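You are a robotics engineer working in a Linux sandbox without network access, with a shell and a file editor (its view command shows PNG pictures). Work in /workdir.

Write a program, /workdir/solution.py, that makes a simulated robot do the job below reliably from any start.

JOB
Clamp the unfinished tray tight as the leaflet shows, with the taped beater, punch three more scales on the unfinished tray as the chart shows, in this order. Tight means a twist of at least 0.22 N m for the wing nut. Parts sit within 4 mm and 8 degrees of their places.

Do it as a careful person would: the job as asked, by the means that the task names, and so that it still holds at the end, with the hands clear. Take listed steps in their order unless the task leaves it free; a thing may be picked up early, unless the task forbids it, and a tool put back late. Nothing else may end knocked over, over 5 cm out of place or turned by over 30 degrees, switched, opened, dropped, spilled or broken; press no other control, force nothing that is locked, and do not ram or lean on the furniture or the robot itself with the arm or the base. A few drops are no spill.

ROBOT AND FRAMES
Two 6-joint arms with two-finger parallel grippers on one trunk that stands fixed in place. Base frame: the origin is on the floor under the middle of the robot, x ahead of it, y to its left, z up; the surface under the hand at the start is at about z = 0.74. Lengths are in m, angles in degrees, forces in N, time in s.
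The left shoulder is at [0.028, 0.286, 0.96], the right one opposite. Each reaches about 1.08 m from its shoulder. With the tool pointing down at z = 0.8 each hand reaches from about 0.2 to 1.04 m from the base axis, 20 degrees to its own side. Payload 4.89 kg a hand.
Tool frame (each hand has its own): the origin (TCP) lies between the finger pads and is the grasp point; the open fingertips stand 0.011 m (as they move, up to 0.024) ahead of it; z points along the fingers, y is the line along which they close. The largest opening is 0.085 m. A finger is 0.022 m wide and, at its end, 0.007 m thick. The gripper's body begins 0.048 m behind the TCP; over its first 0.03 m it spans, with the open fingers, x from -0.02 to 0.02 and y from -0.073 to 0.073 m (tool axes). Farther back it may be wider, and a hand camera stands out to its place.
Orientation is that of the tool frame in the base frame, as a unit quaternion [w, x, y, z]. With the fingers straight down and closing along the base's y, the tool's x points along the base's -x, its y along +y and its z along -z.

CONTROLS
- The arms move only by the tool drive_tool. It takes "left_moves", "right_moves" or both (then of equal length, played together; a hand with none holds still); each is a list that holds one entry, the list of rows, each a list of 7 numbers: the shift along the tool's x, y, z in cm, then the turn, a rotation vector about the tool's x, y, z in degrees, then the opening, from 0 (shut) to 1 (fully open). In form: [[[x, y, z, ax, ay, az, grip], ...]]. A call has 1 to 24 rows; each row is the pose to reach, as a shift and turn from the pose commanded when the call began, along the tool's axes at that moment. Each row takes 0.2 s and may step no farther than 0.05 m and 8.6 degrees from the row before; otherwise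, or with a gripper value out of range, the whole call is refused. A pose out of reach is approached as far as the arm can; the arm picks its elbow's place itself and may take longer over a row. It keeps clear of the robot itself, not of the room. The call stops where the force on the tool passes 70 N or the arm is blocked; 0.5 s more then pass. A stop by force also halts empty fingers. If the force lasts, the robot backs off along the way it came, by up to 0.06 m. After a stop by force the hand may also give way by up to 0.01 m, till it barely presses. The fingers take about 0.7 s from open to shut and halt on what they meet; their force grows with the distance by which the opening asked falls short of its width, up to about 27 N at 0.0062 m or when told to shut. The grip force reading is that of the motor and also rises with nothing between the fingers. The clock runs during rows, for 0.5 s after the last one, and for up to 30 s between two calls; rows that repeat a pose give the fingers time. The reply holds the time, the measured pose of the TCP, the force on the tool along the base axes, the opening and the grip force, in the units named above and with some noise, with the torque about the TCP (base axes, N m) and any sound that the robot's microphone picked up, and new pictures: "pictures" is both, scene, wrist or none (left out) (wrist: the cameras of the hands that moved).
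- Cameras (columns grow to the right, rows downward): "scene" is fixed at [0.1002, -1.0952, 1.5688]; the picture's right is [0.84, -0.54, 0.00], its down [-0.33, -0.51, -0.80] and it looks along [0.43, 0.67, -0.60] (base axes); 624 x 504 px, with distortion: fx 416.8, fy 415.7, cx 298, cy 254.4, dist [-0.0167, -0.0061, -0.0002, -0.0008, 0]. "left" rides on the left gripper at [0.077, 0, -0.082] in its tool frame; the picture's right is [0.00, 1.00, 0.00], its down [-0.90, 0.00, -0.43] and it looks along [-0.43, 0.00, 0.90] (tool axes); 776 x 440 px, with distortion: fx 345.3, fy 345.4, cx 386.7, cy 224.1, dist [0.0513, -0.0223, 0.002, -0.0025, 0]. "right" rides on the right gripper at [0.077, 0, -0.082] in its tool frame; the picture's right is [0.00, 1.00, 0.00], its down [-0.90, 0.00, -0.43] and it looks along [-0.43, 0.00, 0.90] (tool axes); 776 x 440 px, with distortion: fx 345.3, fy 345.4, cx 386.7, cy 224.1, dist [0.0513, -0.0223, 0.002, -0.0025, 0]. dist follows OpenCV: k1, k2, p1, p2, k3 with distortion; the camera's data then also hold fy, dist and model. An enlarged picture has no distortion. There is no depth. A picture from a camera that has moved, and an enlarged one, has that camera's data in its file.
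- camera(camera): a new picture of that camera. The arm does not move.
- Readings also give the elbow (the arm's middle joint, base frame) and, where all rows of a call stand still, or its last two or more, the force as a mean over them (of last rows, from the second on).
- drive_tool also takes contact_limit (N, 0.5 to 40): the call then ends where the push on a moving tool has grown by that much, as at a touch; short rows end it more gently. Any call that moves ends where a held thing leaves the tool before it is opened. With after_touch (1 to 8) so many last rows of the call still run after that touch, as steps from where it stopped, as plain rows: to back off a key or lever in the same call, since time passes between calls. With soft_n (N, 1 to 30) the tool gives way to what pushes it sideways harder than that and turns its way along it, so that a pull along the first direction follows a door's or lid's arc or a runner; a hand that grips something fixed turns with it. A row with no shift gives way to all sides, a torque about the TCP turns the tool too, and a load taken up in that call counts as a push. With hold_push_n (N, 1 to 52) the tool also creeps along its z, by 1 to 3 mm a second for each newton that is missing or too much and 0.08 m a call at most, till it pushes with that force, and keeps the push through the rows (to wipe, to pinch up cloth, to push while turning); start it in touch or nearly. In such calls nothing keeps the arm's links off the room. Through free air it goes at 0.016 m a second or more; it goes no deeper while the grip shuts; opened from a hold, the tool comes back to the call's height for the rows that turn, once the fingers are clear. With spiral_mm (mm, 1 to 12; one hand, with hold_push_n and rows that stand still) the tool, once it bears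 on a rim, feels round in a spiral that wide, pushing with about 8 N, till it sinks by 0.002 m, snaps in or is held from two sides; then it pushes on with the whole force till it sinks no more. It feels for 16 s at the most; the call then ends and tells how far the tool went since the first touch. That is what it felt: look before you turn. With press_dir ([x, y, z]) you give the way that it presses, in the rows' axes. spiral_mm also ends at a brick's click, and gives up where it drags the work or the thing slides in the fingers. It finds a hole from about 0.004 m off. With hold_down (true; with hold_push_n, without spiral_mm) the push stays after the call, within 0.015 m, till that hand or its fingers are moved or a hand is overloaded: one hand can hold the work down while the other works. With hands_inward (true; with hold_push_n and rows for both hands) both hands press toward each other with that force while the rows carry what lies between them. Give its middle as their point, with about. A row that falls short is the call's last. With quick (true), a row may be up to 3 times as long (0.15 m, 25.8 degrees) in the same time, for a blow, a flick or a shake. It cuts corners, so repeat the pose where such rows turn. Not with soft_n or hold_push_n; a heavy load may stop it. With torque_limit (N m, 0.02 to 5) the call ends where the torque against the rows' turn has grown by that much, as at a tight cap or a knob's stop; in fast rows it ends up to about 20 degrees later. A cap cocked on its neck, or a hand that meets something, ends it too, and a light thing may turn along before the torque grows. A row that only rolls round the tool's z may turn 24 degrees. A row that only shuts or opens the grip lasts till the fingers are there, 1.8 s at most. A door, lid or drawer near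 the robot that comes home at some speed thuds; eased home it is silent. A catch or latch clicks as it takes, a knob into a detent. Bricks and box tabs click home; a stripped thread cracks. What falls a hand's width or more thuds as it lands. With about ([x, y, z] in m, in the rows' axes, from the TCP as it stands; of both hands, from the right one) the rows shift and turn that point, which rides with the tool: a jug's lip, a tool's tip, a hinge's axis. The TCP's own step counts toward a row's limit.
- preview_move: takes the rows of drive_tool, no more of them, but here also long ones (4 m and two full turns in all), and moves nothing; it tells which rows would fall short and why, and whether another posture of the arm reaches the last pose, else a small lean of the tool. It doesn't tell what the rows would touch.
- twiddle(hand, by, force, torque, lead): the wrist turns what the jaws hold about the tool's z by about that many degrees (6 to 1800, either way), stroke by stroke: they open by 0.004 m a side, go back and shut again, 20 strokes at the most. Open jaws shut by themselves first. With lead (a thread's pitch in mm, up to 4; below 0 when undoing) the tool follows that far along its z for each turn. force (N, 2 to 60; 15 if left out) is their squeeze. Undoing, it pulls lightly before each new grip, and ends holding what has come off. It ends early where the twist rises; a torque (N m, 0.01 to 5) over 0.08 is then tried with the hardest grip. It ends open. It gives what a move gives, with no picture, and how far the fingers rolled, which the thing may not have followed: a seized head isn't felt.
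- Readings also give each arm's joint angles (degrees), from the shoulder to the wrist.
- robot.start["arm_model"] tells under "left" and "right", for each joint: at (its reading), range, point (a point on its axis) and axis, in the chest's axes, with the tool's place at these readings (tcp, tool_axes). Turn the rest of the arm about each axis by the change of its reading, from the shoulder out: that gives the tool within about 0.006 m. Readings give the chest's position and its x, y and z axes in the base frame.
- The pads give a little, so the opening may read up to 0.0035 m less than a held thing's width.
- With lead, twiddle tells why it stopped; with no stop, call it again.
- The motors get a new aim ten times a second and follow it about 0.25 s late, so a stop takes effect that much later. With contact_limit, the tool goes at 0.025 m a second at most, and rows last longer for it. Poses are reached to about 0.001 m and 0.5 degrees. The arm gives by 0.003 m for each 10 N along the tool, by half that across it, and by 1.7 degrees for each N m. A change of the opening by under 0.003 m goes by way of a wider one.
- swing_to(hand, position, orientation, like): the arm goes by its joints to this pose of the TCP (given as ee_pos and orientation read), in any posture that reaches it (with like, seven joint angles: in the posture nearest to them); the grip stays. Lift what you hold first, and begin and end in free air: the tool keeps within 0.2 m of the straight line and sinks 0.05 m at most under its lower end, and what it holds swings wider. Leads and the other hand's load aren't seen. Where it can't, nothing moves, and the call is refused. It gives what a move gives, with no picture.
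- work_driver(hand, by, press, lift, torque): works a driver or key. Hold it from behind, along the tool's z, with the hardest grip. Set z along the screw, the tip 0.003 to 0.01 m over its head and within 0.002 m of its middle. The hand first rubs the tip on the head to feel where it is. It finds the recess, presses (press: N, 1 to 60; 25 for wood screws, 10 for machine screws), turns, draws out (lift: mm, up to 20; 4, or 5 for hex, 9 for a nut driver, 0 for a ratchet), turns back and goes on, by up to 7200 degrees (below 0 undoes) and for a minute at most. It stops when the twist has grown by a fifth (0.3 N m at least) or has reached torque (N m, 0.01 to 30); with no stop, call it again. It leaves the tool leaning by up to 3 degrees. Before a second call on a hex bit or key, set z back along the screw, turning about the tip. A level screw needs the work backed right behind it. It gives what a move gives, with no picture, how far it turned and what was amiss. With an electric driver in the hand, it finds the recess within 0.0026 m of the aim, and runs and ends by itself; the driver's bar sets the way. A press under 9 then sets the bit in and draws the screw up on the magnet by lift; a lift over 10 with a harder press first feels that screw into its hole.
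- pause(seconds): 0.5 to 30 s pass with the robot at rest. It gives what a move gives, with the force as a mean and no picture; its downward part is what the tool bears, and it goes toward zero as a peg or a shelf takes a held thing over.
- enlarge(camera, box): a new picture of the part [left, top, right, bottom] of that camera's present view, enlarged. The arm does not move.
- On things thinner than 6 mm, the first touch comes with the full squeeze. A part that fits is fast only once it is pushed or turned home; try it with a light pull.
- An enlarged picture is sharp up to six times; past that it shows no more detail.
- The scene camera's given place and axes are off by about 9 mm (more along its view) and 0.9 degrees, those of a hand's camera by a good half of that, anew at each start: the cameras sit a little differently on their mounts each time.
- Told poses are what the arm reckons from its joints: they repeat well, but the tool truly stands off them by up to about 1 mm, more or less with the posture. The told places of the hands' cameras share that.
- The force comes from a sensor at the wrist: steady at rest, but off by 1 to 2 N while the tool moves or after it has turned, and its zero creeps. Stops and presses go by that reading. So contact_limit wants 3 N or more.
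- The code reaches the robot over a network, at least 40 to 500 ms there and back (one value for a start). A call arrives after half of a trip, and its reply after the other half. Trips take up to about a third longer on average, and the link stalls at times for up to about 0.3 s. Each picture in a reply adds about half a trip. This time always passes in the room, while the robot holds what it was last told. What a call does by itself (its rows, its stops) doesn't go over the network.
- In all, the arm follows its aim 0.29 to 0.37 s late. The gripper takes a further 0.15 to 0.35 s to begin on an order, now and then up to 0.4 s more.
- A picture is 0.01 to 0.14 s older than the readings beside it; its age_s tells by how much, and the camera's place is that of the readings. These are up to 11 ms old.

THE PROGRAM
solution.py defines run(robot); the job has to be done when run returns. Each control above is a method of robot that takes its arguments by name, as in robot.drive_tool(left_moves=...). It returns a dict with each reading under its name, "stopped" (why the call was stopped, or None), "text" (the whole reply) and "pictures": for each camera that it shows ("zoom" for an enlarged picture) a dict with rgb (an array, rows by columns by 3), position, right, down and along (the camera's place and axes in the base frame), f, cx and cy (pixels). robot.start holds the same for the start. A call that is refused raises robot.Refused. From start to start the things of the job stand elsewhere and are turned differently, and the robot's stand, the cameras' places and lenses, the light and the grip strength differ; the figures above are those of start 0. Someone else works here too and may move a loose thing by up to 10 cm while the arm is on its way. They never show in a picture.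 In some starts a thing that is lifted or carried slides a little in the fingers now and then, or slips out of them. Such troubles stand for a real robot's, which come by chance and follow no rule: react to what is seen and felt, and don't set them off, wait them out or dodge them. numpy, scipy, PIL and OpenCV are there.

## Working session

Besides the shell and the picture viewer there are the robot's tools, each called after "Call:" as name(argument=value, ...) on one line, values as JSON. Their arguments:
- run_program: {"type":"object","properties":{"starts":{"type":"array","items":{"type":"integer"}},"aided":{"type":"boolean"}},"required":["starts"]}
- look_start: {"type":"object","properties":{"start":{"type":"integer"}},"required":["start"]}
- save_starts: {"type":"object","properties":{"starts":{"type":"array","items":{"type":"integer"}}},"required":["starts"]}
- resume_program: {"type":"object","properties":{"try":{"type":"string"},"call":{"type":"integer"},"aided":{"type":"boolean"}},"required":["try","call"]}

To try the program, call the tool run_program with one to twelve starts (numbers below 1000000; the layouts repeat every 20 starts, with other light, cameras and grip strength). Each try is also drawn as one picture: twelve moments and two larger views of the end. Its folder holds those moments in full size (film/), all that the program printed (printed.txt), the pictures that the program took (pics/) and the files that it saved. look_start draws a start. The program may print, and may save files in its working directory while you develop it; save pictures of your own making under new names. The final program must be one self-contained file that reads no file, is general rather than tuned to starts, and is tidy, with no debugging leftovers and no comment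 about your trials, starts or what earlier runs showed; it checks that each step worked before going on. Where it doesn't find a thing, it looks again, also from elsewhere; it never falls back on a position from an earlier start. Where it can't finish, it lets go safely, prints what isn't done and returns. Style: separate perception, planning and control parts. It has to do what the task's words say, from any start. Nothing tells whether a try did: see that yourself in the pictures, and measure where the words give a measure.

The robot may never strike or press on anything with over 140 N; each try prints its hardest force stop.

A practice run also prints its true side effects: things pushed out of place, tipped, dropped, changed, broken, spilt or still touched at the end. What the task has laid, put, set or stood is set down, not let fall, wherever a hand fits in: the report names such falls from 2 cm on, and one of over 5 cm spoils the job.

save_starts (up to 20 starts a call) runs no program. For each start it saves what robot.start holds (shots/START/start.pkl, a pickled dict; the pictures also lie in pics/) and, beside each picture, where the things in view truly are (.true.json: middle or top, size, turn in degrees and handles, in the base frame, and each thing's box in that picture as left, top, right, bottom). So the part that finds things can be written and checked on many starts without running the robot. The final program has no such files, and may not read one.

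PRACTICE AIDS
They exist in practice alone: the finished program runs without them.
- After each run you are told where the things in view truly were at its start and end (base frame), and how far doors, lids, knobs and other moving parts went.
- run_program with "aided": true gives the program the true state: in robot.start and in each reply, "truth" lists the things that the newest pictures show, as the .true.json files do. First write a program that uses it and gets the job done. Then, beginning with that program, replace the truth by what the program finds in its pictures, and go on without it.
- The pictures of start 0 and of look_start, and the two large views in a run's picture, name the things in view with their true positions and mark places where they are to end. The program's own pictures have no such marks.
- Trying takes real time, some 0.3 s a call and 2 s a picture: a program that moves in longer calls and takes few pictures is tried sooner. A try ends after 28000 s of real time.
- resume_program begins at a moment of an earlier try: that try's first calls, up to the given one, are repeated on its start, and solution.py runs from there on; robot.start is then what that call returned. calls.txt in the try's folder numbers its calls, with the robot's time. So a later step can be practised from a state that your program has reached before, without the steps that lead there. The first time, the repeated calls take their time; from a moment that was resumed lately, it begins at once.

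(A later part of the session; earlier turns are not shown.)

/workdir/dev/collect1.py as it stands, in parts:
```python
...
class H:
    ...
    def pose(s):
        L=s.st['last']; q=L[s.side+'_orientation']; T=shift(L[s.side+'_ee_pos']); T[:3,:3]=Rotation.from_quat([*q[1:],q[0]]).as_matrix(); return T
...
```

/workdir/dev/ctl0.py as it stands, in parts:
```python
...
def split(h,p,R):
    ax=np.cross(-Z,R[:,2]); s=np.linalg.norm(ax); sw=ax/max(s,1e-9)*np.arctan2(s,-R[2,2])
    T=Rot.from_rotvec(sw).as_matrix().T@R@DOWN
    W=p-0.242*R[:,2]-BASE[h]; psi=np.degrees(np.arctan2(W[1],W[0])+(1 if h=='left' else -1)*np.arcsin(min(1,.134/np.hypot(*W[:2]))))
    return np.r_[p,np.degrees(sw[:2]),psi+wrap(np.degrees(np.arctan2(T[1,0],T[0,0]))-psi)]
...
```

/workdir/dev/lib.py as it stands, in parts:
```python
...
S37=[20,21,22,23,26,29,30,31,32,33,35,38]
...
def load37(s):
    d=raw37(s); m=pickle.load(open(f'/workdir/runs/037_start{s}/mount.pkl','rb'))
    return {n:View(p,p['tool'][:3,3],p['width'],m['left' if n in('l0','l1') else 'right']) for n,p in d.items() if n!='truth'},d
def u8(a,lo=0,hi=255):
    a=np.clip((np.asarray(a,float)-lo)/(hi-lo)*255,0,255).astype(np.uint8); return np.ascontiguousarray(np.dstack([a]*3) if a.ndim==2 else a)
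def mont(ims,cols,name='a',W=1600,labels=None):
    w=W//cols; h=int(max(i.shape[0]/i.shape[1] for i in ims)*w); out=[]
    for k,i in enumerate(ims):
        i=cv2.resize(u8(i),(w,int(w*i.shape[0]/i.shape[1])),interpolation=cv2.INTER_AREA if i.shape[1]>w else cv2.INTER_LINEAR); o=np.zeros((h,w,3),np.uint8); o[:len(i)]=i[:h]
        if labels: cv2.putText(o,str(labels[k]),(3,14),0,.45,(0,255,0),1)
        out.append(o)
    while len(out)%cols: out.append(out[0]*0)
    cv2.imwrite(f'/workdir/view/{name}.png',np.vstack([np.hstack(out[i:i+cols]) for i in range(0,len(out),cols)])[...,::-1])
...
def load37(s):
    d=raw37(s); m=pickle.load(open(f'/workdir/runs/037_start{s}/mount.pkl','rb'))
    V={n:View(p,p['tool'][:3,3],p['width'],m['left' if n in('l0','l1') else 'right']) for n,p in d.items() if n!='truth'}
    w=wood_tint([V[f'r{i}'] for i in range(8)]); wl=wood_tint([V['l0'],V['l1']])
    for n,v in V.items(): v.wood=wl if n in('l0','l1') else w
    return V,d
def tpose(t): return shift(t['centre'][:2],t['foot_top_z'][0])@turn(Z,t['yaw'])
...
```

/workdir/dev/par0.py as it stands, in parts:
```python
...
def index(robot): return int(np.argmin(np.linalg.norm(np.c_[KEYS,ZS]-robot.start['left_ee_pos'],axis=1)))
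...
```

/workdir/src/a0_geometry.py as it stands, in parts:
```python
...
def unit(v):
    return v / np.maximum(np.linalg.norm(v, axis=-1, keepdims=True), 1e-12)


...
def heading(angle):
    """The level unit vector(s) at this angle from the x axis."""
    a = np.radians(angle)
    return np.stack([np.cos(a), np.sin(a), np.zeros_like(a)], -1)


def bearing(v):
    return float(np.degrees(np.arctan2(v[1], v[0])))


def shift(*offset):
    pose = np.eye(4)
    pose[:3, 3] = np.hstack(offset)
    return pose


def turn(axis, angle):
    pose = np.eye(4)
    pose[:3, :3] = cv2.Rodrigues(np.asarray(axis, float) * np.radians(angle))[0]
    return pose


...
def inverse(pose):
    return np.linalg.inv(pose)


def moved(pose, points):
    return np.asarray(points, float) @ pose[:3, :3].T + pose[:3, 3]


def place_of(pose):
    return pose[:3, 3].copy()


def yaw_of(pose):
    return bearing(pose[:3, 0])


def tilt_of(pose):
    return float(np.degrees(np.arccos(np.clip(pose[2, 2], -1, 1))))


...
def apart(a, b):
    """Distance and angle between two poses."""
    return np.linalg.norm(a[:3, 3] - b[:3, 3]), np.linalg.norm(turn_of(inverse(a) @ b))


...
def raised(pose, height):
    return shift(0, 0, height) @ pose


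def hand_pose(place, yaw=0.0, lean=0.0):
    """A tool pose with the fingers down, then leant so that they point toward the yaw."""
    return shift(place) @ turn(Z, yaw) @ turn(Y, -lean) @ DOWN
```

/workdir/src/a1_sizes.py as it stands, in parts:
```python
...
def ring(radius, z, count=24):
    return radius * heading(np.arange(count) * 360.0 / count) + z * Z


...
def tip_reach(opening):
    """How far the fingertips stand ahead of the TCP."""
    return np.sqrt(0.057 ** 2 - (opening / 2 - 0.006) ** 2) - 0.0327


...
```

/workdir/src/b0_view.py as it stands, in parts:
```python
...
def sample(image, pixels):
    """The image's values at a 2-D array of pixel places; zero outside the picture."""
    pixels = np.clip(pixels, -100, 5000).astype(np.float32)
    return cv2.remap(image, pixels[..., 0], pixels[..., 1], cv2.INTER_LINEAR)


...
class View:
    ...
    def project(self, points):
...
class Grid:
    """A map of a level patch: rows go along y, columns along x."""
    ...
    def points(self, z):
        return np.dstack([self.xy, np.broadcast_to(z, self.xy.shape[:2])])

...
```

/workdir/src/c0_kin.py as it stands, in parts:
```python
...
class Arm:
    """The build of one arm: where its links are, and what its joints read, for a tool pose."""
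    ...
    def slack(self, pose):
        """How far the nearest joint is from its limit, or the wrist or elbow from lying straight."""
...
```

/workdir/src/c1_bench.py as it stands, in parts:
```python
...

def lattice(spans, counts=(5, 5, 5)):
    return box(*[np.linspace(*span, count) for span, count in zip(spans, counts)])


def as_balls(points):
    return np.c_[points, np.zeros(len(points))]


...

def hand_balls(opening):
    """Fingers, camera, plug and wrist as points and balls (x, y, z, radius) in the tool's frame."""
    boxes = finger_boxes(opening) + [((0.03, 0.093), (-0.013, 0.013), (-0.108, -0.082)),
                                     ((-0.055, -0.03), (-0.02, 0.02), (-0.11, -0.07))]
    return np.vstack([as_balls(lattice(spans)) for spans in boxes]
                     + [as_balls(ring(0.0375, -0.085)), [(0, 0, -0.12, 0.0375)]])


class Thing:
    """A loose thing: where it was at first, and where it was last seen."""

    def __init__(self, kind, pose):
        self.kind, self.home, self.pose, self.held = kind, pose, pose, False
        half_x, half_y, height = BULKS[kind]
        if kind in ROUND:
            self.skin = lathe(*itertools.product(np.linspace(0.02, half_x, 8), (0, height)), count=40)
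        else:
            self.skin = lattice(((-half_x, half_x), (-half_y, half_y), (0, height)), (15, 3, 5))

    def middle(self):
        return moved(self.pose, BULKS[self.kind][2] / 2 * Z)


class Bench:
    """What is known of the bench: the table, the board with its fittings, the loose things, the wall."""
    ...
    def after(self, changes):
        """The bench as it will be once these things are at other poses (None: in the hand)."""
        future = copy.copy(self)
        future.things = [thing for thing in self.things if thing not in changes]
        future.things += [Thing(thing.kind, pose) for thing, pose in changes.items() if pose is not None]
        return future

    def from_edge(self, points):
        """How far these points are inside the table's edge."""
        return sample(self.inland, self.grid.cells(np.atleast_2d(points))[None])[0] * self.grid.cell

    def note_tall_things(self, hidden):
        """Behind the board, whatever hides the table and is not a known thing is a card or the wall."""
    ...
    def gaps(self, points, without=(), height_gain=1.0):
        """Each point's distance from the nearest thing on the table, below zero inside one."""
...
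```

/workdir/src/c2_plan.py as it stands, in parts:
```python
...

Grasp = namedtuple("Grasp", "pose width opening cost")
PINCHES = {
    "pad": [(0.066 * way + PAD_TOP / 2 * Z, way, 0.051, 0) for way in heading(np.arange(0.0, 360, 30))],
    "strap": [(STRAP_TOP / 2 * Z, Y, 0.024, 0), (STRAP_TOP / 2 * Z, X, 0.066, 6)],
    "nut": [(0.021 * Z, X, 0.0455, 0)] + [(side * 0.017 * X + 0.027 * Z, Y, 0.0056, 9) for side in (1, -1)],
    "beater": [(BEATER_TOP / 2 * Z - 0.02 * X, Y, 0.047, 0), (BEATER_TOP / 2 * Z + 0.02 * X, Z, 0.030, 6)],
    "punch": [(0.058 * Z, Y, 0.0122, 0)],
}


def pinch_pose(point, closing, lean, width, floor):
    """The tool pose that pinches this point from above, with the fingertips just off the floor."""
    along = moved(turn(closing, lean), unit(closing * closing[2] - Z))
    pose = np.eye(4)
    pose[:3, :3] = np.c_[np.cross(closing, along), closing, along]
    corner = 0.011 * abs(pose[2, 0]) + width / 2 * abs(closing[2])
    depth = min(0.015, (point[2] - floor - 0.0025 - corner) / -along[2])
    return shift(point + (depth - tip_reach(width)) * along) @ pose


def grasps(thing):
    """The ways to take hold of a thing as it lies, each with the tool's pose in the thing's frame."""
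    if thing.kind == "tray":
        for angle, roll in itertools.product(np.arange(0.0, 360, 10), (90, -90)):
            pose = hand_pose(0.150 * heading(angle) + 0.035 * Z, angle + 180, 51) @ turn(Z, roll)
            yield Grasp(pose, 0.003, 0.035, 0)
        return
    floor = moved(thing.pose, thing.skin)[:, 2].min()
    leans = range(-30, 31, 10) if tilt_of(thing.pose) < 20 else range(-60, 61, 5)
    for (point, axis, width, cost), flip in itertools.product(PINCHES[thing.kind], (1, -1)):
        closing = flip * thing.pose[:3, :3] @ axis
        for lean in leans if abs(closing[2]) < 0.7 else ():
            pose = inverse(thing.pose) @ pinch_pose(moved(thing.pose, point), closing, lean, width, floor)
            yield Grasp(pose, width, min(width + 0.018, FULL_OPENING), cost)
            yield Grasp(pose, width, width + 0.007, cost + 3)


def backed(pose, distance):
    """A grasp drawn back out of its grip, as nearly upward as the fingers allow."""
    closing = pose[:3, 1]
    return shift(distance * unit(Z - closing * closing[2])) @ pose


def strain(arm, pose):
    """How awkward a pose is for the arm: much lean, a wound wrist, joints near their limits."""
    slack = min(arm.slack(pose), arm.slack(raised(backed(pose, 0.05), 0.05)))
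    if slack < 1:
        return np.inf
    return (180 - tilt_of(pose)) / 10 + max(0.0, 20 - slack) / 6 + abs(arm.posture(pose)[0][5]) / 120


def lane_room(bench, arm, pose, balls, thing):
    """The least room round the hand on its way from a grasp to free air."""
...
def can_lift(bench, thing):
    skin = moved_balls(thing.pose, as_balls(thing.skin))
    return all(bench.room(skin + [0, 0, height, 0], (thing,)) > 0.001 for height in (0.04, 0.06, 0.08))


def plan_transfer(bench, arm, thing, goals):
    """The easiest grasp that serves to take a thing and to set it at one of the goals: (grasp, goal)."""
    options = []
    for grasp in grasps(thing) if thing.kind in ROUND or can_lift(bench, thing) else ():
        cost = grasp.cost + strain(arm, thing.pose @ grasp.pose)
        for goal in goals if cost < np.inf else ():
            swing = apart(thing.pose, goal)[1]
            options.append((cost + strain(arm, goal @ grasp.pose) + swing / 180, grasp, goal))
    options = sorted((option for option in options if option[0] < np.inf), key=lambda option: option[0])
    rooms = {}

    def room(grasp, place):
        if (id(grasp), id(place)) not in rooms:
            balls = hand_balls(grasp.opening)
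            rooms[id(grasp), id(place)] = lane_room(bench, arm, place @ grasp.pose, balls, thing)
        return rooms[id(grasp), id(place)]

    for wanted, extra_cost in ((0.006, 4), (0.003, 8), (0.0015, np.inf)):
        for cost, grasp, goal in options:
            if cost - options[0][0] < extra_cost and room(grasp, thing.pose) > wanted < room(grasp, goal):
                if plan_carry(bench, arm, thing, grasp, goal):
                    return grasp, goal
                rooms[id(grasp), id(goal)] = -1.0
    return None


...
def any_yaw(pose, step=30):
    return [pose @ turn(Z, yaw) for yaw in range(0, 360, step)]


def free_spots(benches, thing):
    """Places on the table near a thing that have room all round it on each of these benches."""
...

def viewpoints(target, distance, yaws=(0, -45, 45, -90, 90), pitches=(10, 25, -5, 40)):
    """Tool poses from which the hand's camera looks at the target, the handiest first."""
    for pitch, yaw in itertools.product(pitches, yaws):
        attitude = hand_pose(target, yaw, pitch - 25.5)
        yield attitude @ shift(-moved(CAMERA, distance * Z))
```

```bash
cd /workdir/dev; cat >> lib.py <<'E'
import json
def true_bench(s):
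    th={}
    for c in ['scene','left','right']:
        for t in json.load(open(f'/workdir/shots/{s}/pics/000_{c}.true.json'))['things']: th[(t['name'],str(t.get('centre')))]=t
    T=[t for t in th.values() if t['name'].split()[-1] in BULKS]
    P=[t for t in T if 'punch' in t['name']]
    if not P: return None,None
    P=P[0]['centre']; B=shift(P[0]-.184,P[1]-.16,TABLE); g=Grid(*BENCH,.005); x,y=g.xy[...,0],g.xy[...,1]
    b=Bench(B,g,(x>B[0,3]-.2)&(x<B[0,3]+.58)&(y<B[1,3]+.34)); b.block=shift(P[:2],TABLE); b.things=[Thing(t['name'].split()[-1],tpose(t)) for t in T]
    b.note_tall_things((x>B[0,3]+.58)|((x>B[0,3]+.36)&(abs(y-B[1,3])<.22)))
    return b,pickle.load(open(f'/workdir/shots/{s}/start.pkl','rb'))
E
cat > t8.py <<'E'
from lib import *
from multiprocessing import Pool
def job(s):
    b,st=true_bench(s)
    if b is None: return f'{s} no punch'
    A=Arm('right',st); o=f'{s} n={len(b.things)} '
    def do(t,goals,tag=''):
        nonlocal o
        t0=time.process_time(); r=plan_transfer(b,A,t,goals); dt=time.process_time()-t0
        if r is None: o+=f'| {tag}{t.kind} NONE {dt:.0f}s '; return False
        g,goal=r; T=t.pose@g.pose
        o+=f'| {tag}{t.kind} '+(f'az{bearing(place_of(T)-place_of(t.pose)):.0f}>{bearing(place_of(goal@g.pose)-place_of(goal)):.0f}' if t.kind=='tray' else f'l{180-tilt_of(T):.0f}'+(f' c{g.cost}' if g.cost else ''))+(f' {dt:.0f}s ' if dt>2 else ' '); t.pose=goal; return True
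    if b.all('pad'): do(b.one('pad'),any_yaw(b.board@shift(0,0,BOARD_TOP)))
    G=b.board@shift(0,0,.044)@turn(Z,-90); tray=b.one('tray')
    def seats(t,i):
        S=b.studs[i]
        return [raised(S,HEEL_TOP-STUD_TOP)@turn(Z,a) for a in(90,-90)] if t.kind=='strap' else any_yaw(raised(S,-.0152))
    for t in b.all('strap')+b.all('nut'):
        f=b.after({tray:G}); r=plan_transfer(f,A,t,seats(t,0)+seats(t,1))
        if r is None or r[0].cost: do(t,[g for p in free_spots([b,f],t)[:4] for g in any_yaw(p,45)],'*')
    do(tray,[G])
    for k in('strap','nut'):
        for i,t in enumerate(sorted(b.all(k),key=lambda t:-t.pose[1,3])): do(t,seats(t,i))
    for t in b.all('beater'): do(t,[shift(b.board[0,3]-.12,b.board[1,3]-.07,1.0)])
    return o
if __name__=='__main__':
    with Pool(2) as P:
        for o in P.imap(job,[int(a) for a in sys.argv[1:]] or range(20)): print(o,flush=True)
E
export OMP_NUM_THREADS=1 OPENBLAS_NUM_THREADS=1; time python t8.py
```

```text
0 n=8 | pad l0 2s | *strap l0 c3 | tray NONE 0s | strap l0 | strap l0 | nut l0 | nut l20 | beater l0 c3 
1 n=8 | pad l0 2s | *strap l0 | *strap l10 | *nut l20 c9 | tray NONE 0s | strap l0 | strap l0 | nut l0 | nut l0 | beater l0 
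2 n=8 | pad l0 3s | *strap l0 c6 | *nut l0 c3 2s | tray NONE 0s | strap l0 | strap l0 | nut l0 | nut l10 | beater NONE 0s 
3 n=8 | pad l0 3s | *strap l0 | *nut l0 | tray NONE 0s | strap l0 | strap l0 | nut l0 | nut l0 | beater l0 
4 n=8 | pad l0 3s | *strap l0 | *strap l0 c3 | *nut l0 c3 | tray NONE 0s | strap l0 | strap l0 | nut l0 | nut l0 | beater l30 c3 
5 n=8 | pad l0 3s | *strap l0 | tray NONE 0s | strap l0 | strap l0 | nut l0 | nut l0 | beater l0 
6 n=8 | pad l0 2s | *strap l0 c6 | *strap l10 | tray NONE 0s | strap l0 | strap l10 | nut l0 | nut l0 | beater l0 
7 n=8 | pad l0 2s | *strap l0 | *strap l0 | tray NONE 0s | strap l0 | strap l0 | nut l0 | nut l0 | beater NONE 0s 
8 n=8 | pad l0 2s | *strap l0 | tray NONE 0s | strap l0 | strap l10 | nut l0 | nut l0 | beater l0 
9 n=8 | pad l0 | *nut l0 | tray NONE 0s | strap l0 | strap l10 | nut l0 | nut l0 | beater l0 c3 
10 n=8 | pad l0 2s | *strap l0 | *strap l10 | *nut l0 | tray NONE 0s | strap l0 | strap l0 | nut l0 | nut l0 | beater NONE 0s 
11 n=8 | pad l0 | *strap l10 | tray NONE 0s | strap l10 | strap l0 | nut l0 | nut l0 | beater l0 
12 n=8 | pad l0 | *strap l0 | *strap l0 | *nut l0 | tray NONE 0s | strap l0 | strap l0 | nut l0 | nut l0 | beater l0 
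13 n=8 | pad l0 | *strap l0 | *nut l0 c3 | tray NONE 0s | strap l0 | strap l10 | nut l0 | nut l0 | beater l0 
14 n=8 | pad l0 2s | *strap l20 c3 | *nut l0 c3 | *nut l10 c9 | tray NONE 0s | strap l0 | strap l0 | nut l0 | nut l0 | beater l0 
15 n=8 | pad l0 2s | tray NONE 0s | strap l0 | strap l0 | nut l0 | nut l0 | beater NONE 0s 
16 n=8 | pad l0 | *strap l0 c3 | tray NONE 0s | strap l0 | strap l20 | nut l0 | nut l0 | beater l0 
17 n=8 | pad l0 3s | *strap l0 | *strap l0 | *nut l20 c9 | tray NONE 0s | strap l0 | strap l0 | nut l0 | nut l0 | beater l10 
18 n=8 | pad l0 | *nut l0 | *nut l0 | tray NONE 0s | strap l0 | strap l0 | nut l0 | nut l0 | beater l0 
19 n=8 | pad l0 | *strap l0 | tray NONE 0s | strap l10 | strap l0 | nut l0 | nut l20 | beater l0 
real	1m23.450s
user	2m41.056s
sys	0m0.294s
```

```bash
cd /workdir/dev; cat > t7.py <<'E'
from lib import *
b,st=true_bench(8); A=Arm('right',st); t=b.one('tray'); G=b.board@shift(0,0,.044)@turn(Z,-90)
for g in list(grasps(t))[::5]:
    T=t.pose@g.pose; T2=G@g.pose; B=hand_balls(g.opening)
    print(round(bearing(place_of(T)-place_of(t.pose))),round(bearing(place_of(T2)-place_of(G))),round(A.slack(T)),round(A.slack(T2)),round(lane_room(b,A,T,B,t),4),round(lane_room(b,A,T2,B,t),4))
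for s in(2,7,10,15,4,0):
    b,st=true_bench(s); t=b.one('beater'); print(s,place_of(t.pose),yaw_of(t.pose),place_of(b.board))
    print([ (round(A.slack(t.pose@g.pose)),round(A.slack(raised(t.pose@g.pose,.1))),round(1000*lane_room(b,A,t.pose@g.pose,hand_balls(g.opening),t))) for g in list(grasps(t))[::2]], can_lift(b,t))
E
python t7.py
```

```text
-92 -90 28 20 -0.0123 -0.0087
-72 -70 -1 34 -1.0 0.0285
-42 -40 -1 46 -1.0 0.0352
-22 -20 -1 54 -1.0 -0.0209
8 10 -1 36 -1.0 -0.0371
28 30 -1 29 -1.0 -0.0047
58 60 29 36 -0.1407 0.0317
78 80 23 45 -0.0333 -0.0039
108 110 17 32 -0.0123 0.0285
128 130 34 25 -0.0286 0.036
158 160 20 4 -0.0123 -1.0
178 180 20 5 -0.0123 0.0643
-152 -150 21 -1 -0.0123 -1.0
-132 -130 13 -1 -0.0123 -1.0
-102 -100 35 10 -0.0123 -0.0039
2 [0.54  0.183 0.74 ] 167.0 [ 0.505 -0.08   0.74 ]
[(31, 29, -9), (36, 36, -8), (39, 39, -8), (42, 42, -8), (45, 45, -10), (46, 46, -11), (46, 46, -11), (46, 46, -11), (55, 55, -11), (55, 57, -10), (53, 51, -8), (49, 45, -8), (42, 38, -8), (34, 29, -9)] True
7 [0.521 0.182 0.74 ] -14.0 [ 0.455 -0.08   0.74 ]
[(45, 45, -6), (54, 54, -6), (58, 62, -6), (57, 58, -6), (55, 54, 0), (52, 48, -1), (46, 42, -8), (35, 35, -8), (40, 40, -1), (43, 43, 0), (47, 47, -6), (49, 49, -6), (51, 51, -6), (45, 45, -6)] True
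10 [0.477 0.047 0.74 ] -5.0 [ 0.455 -0.23   0.74 ]
[(43, 44, -1), (46, 48, -1), (49, 52, -2), (54, 57, -2), (59, 63, -2), (60, 60, -2), (55, 55, -4), (20, 20, -4), (24, 24, -2), (28, 28, -2), (31, 31, -2), (34, 34, -2), (35, 35, -1), (36, 36, -1)] True
15 [0.535 0.145 0.74 ] 4.0 [ 0.505 -0.13   0.74 ]
[(52, 52, -8), (59, 59, -8), (61, 66, -7), (60, 64, -7), (57, 57, -7), (52, 48, -6), (42, 37, -6), (17, 17, -6), (20, 20, -6), (23, 23, -7), (25, 25, -7), (27, 27, -7), (28, 28, -8), (28, 28, -8)] True
4 [0.493 0.098 0.74 ] 5.0 [ 0.455 -0.18   0.74 ]
[(49, 50, -6), (52, 54, -6), (57, 60, -6), (62, 66, -5), (64, 67, -4), (61, 62, -2), (56, 54, -2), (15, 15, -2), (18, 18, -2), (21, 21, -4), (24, 24, -5), (26, 26, -6), (27, 27, -6), (27, 27, -6)] True
0 [0.53  0.134 0.74 ] -3.0000000000000004 [ 0.455 -0.13   0.74 ]
[(49, 49, -10), (57, 57, -10), (62, 65, -1), (61, 66, -1), (59, 60, -1), (55, 52, -1), (48, 44, -8), (22, 22, -8), (26, 26, -1), (29, 29, -1), (32, 32, -1), (34, 34, -1), (36, 36, -10), (36, 36, -10)] True
```

```bash
cd /workdir/dev; cat > t7.py <<'E'
from lib import *
for s in range(20):
    b,st=true_bench(s); t=b.one('beater'); print(s,(1000*(moved(t.pose,[-.02,0,0])-place_of(b.board))[:2]).round(),round(yaw_of(t.pose)),end=' | ')
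ims=[]
for s in S37:
    V,d=load37(s); b,_=true_bench(s%20); B=place_of(b.board)
    g=Grid(B[:2]+[-.25,.12],B[:2]+[.4,.5],.001); v=V['l1']; im=u8(sample(v.rgb,v.project(g.points(TABLE+.0))))
    for y in(.217,.3,.35): cv2.line(im,(0,int((y-.12)*1000)),(40,int((y-.12)*1000)),(0,255,0))
    ims.append(im[::-1])
mont(ims,4,labels=S37)
E
python t7.py
```

```text
0 [ 55. 265.] -3 | 1 [120. 280.] -16 | 2 [ 54. 259.] 167 | 3 [ 88. 274.] -4 | 4 [ 18. 276.] 5 | 5 [ 52. 301.] 2 | 6 [-33. 309.] -1 | 7 [ 47. 267.] -14 | 8 [ 49. 283.] -8 | 9 [109. 264.] 168 | 10 [  2. 279.] -5 | 11 [ 40. 275.] 5 | 12 [ 88. 290.] 1 | 13 [ -5. 319.] 178 | 14 [ 40. 286.] -7 | 15 [ 10. 274.] 4 | 16 [-31. 296.] -3 | 17 [  1. 288.] -166 | 18 [ 59. 280.] -2 | 19 [ 54. 273.] 1 | 
```

View /workdir/view/a.png

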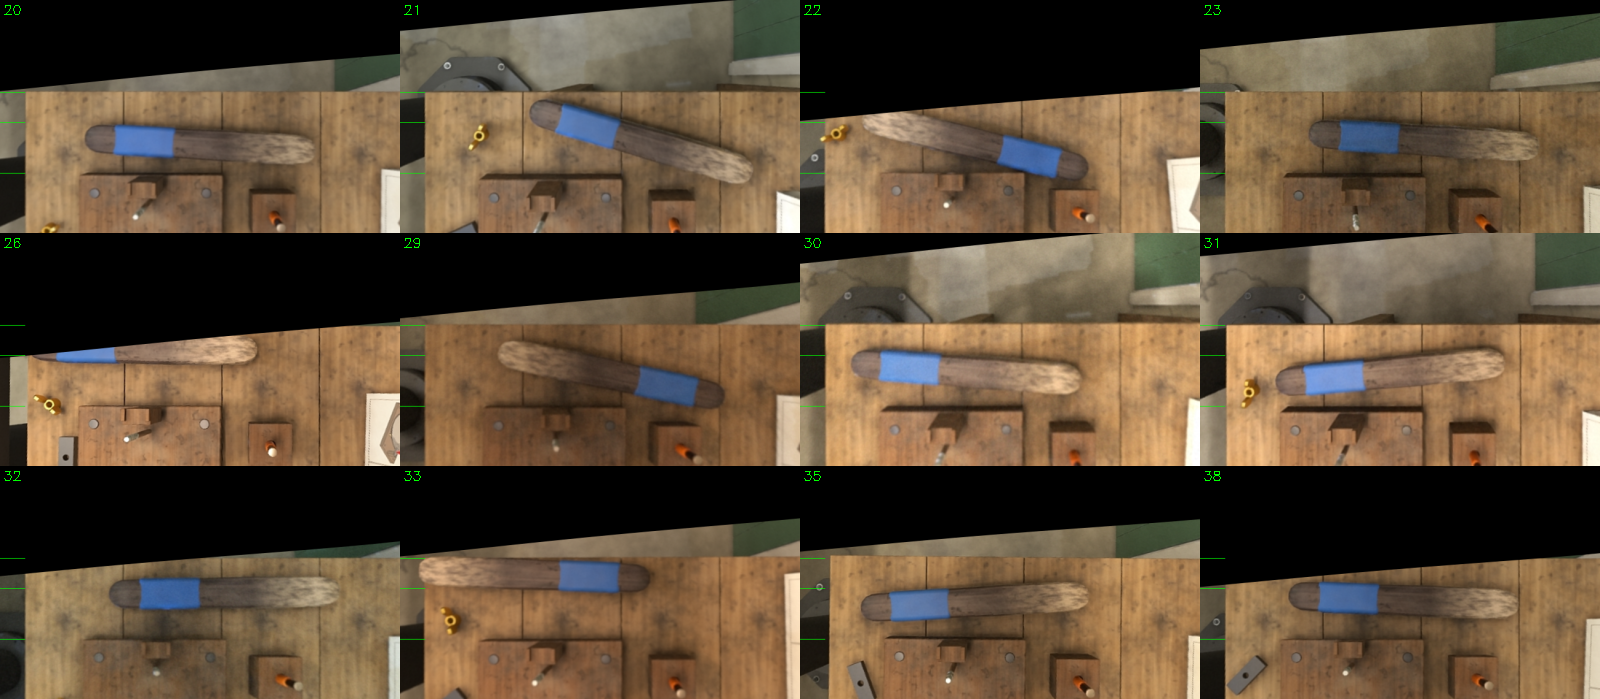

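```bash
cd /workdir; cat > dev/ed.py <<'E'
def sub(f,a,b,n=1):
    import glob
    p=glob.glob(f'/workdir/src/{f}*')[0]; s=open(p).read()
    assert s.count(a)>=1,('missing',f,a[:60]); assert n!=1 or s.count(a)==1,('many',f,a[:60])
    open(p,'w').write(s.replace(a,b))
def between(f,a,b,new):
    import glob
    p=glob.glob(f'/workdir/src/{f}*')[0]; s=open(p).read(); i=s.index(a); j=s.index(b,i+1) if b else len(s)
    open(p,'w').write(s[:i]+new+s[j:])
E
cd dev; python - <<'E'
from ed import *
between('c1','def hand_balls','class Thing','''def hand_balls(opening):
    """Fingers, camera, plug and wrist as points and balls (x, y, z, radius) in the tool's frame."""
    half, tip = opening / 2, tip_reach(opening)
    stations = (-0.07, tip - 0.047, tip - 0.006, tip)
    points = [lattice(((0.03, 0.093), (-0.013, 0.013), (-0.108, -0.082)), (6, 3, 3)),
              lattice(((-0.055, -0.03), (-0.02, 0.02), (-0.11, -0.07)), (3, 4, 4)), ring(0.0375, -0.085)]
    for z in tip - np.array([0, 6, 11, 17, 23, 29, 38, 47, 57, 68, 80, 92, 110]) / 1000:
        wide = np.interp(z, stations, (0.02, 0.0145, 0.011, 0.011))
        outer = np.interp(z, stations, (0.063 + 0.22 * half, half + 0.0315, half + 0.0135, half + 0.008))
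        finger = lattice(((-wide, wide), (half if z > -0.046 else 0.007, outer), (z, z)), (4, 5, 1))
        points += [finger, finger * [1, -1, 1]]
    return np.vstack([as_balls(np.vstack(points)), (0, 0, -0.12, 0.0375)])


''')
sub('c1','def lattice(spans, counts=(5, 5, 5)):','def lattice(spans, counts):')
between('c2','Grasp = namedtuple','def pinch_pose','''Grasp = namedtuple("Grasp", "pose width opening cost")

# Pinches as (point, closing axis, width): those to work with, and makeshift ones to lay a thing aside.
PINCHES = {
    "pad": [(0.066 * way + PAD_TOP / 2 * Z, way, 0.051) for way in heading(np.arange(0.0, 360, 45))],
    "strap": [(STRAP_TOP / 2 * Z, Y, 0.024)],
    "nut": [(0.021 * Z, X, 0.0455)],
    "beater": [(BEATER_TOP / 2 * Z - 0.02 * X, Y, 0.047)],
    "punch": [(0.058 * Z, Y, 0.0122)],
}
MAKESHIFTS = {
    "strap": [(STRAP_TOP / 2 * Z, X, 0.066)] + [(STRAP_TOP / 2 * Z + x * X, Y, 0.024) for x in (-0.024, 0.024)],
    "nut": [(0.027 * Z + x * X, Y, 0.0056) for x in (-0.021, 0.021)] + [(0.008 * Z, Y, 0.019)],
    "beater": [(BEATER_TOP / 2 * Z + x * X, unit(Y + slope * Z), 0.047 + 0.02 * abs(slope))
               for x in (0.02, -0.01, 0.05) for slope in (0, -0.25, 0.25)]
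              + [(BEATER_TOP / 2 * Z + 0.02 * X, Z, 0.030)],
}


''')
between('c2','def grasps','def backed','''def grasps(thing, makeshift=False):
    """The ways to take hold of a thing as it lies, each with the tool's pose in the thing's frame."""
    if thing.kind == "tray":
        for angle, roll in itertools.product(np.arange(0.0, 360, 10), (90, -90)):
            pose = hand_pose(0.150 * heading(angle) + 0.0355 * Z, angle + 180, 51) @ turn(Z, roll)
            yield Grasp(pose, 0.003, 0.030, 0)
        return
    floor = moved(thing.pose, thing.skin)[:, 2].min()
    leans = range(-30, 31, 10) if tilt_of(thing.pose) < 20 else range(-60, 61, 5)
    pinches = [(*pinch, 0) for pinch in PINCHES[thing.kind]]
    pinches += [(*pinch, 5) for pinch in MAKESHIFTS.get(thing.kind, ()) if makeshift]
    for (point, axis, width, cost), flip in itertools.product(pinches, (1, -1)):
        closing = flip * thing.pose[:3, :3] @ axis
        for lean in leans if abs(closing[2]) < 0.7 else ():
            pose = inverse(thing.pose) @ pinch_pose(moved(thing.pose, point), closing, lean, width, floor)
            yield Grasp(pose, width, min(width + 0.018, FULL_OPENING), cost)
            yield Grasp(pose, width, width + 0.008, cost + 2)


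''')
sub('c2','def plan_transfer(bench, arm, thing, goals):','def plan_transfer(bench, arm, thing, goals, makeshift=False):')
sub('c2','for grasp in grasps(thing) if','for grasp in grasps(thing, makeshift) if')
sub('c2','''            swing = apart(thing.pose, goal)[1]
            options.append((cost + strain(arm, goal @ grasp.pose) + swing / 180, grasp, goal))''','''            distance, swing = apart(thing.pose, goal)
            options.append((cost + strain(arm, goal @ grasp.pose) + swing / 180, grasp, goal))''')
sub('c2','distance, swing = apart(thing.pose, goal)','swing = apart(thing.pose, goal)[1]')
sub('c2','def viewpoints','''def spots_near(bench, thing, pose):
    """This place on the table and places up to 3 cm beside it, as far as they are free."""
    spots = [pose @ shift(0, offset, 0) for offset in (0, 0.01, -0.01, 0.02, -0.02, 0.03, -0.03)]
    return [spot for spot in spots if bench.from_edge(place_of(spot))[0] > 0.015
            and bench.gaps(moved(spot, thing.skin), (thing,)).min() > -0.003]


def viewpoints''')
E
cat > t8.py <<'E'
from lib import *
from multiprocessing import Pool
def job(s):
    b,st=true_bench(s)
    A=Arm('right',st); o=f'{s} '
    def do(t,goals,tag=''):
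        nonlocal o
        t0=time.process_time(); r=plan_transfer(b,A,t,goals,bool(tag)); dt=time.process_time()-t0
        if r is None: o+=f'| {tag}{t.kind} NONE {dt:.0f}s '; return False
        g,goal=r; T=t.pose@g.pose; rm=min(lane_room(b,A,p@g.pose,hand_balls(g.opening),t) for p in(t.pose,goal))
        o+=f'| {tag}{t.kind} '+(f'az{bearing(place_of(T)-place_of(t.pose)):.0f}>{bearing(place_of(goal@g.pose)-place_of(goal)):.0f}' if t.kind=='tray' else f'l{180-tilt_of(T):.0f}'+(f' c{g.cost}' if g.cost else ''))+(f' r{rm*1000:.0f}' if rm<.006 else '')+(f' {dt:.0f}s ' if dt>2 else ' '); t.pose=goal; return True
    do(b.one('pad'),any_yaw(b.board@shift(0,0,BOARD_TOP)))
    G=b.board@shift(0,0,.044)@turn(Z,-90); tray=b.one('tray')
    def seats(t,i):
        S=b.studs[i]
        return [raised(S,HEEL_TOP-STUD_TOP)@turn(Z,a) for a in(90,-90)] if t.kind=='strap' else any_yaw(raised(S,-.0152))
    for t in b.all('strap')+b.all('nut'):
        f=b.after({tray:G}); r=plan_transfer(f,A,t,seats(t,0)+seats(t,1))
        if r is None: do(t,[g for p in free_spots([b,f],t)[:3] for g in any_yaw(p,45)],'*')
    do(tray,[G]); tray.pose=G
    for k in('strap','nut'):
        for i,t in enumerate(sorted(b.all(k),key=lambda t:-t.pose[1,3])): do(t,seats(t,i))
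    t=b.one('beater'); W=[shift(b.board[0,3]-.12,b.board[1,3]-.07,1.0)]
    if not plan_transfer(b,A,t,W):
        for sp in spots_near(b,t,t.pose):
            f=b.after({t:sp})
            if plan_transfer(f,A,f.one('beater'),W): o+=f' d{apart(sp,t.pose)[0]*1000:.0f}'; do(t,[sp],'*'); break
    do(t,W)
    return o
if __name__=='__main__':
    with Pool(2) as P:
        for o in P.imap(job,[int(a) for a in sys.argv[1:]] or range(20)): print(o,flush=True)
E
export OMP_NUM_THREADS=1 OPENBLAS_NUM_THREADS=1; time python t8.py
```

```text
0 | pad l0 | *strap l0 c5 | tray az-150>-50 | strap l0 | strap l0 | nut l0 | nut l20  d10| *beater l14 c5 r3 | beater l0 c2 
1 | pad l0 | *strap l0 | *strap l10 | *nut l10 c5 | tray az135>140 | strap l0 | strap l0 | nut l0 | nut l0 | beater l0 
2 | pad l0 | *strap l0 c5 r5 | *nut l0 c5 | tray az-59>120 | strap l0 | strap l0 | nut l0 | nut l10  d20| *beater l14 c5 r3 | beater l0 
3 | pad l0 | *strap l0 | *nut l0 | tray az-156>-50 | strap l0 | strap l0 | nut l0 | nut l0 | beater l0 c2 
4 | pad l0 | *strap l0 | *strap l0 c5 | tray az77>70 | strap l0 | strap l0 | nut l0 | nut l10 r5 | beater l30 r5 
5 | pad l0 | *strap l0 | tray az88>120 | strap l0 | strap l0 c2 | nut l0 | nut l0 | beater l0 
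6 | pad l0 | *strap l0 c5 r3 | *strap l20 c5 | tray az-111>160 | strap l0 | strap l10 | nut l0 | nut l0 | beater l0 
7 | pad l0 | *strap l0 | tray az97>160 | strap l30 c2 r3 | strap l0 | nut l0 | nut l0  d10| *beater l14 c5 r2 | beater l10 c2 
8 | pad l0 | *strap l0 c2 | tray az148>150 | strap l0 | strap l10 | nut l0 | nut l0 | beater l10 
9 | pad l0 | *nut l0 2s | tray az96>150 | strap l0 | strap l10 | nut l0 | nut l0  d10| *beater l0 c7 r5 | beater l0 c2 
10 | pad l0 | *strap l0 | *strap l10 | *nut l0 | tray az-145>-70 | strap l0 | strap l0 | nut l0 | nut l0  d10| *beater l10 c5 r4 | beater l0 c2 r5 
11 | pad l0 2s | *strap l10 c5 | tray az81>50 | strap l10 | strap l0 | nut l0 | nut l0 | beater l0 c2 
12 | pad l0 | *strap l10 c2 r5 | *nut l0 | tray az95>150 | strap l30 r4 | strap l0 | nut l0 | nut l0 c2 | beater l0 
13 | pad l0 | tray az159>150 | strap l30 c2 r2 | strap l10 | nut l0 c2 r4 | nut l0 | beater l0 
14 | pad l0 | *nut l0 c5 | *nut l10 c5 | tray az-160>-60 | strap l20 | strap l20 c2 | nut l0 | nut l0 | beater l10 
15 | pad l0 | tray az110>-60 | strap l10 r3 | strap l0 | nut l10 | nut l0 | beater l30 c2 r3 
16 | pad l0 | *strap l0 c5 | tray az150>-60 | strap l0 | strap l20 | nut l0 | nut l0 c2 | beater l0 
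17 | pad l0 | *strap l0 | *strap l0 | *nut l20 c5 | tray az-151>-60 | strap l0 | strap l0 | nut l0 | nut l0 | beater l10 r5 
18 | pad l0 | *nut l10 c2 | tray az-71>120 | strap l0 | strap l0 | nut l30 c2 r3 | nut l0 | beater l0 
19 | pad l0 | *strap l0 | tray az-147>180 | strap l10 c2 | strap l0 | nut l0 | nut l20 | beater l0 c2 
real	1m12.241s
user	2m17.435s
sys	0m0.316s
```

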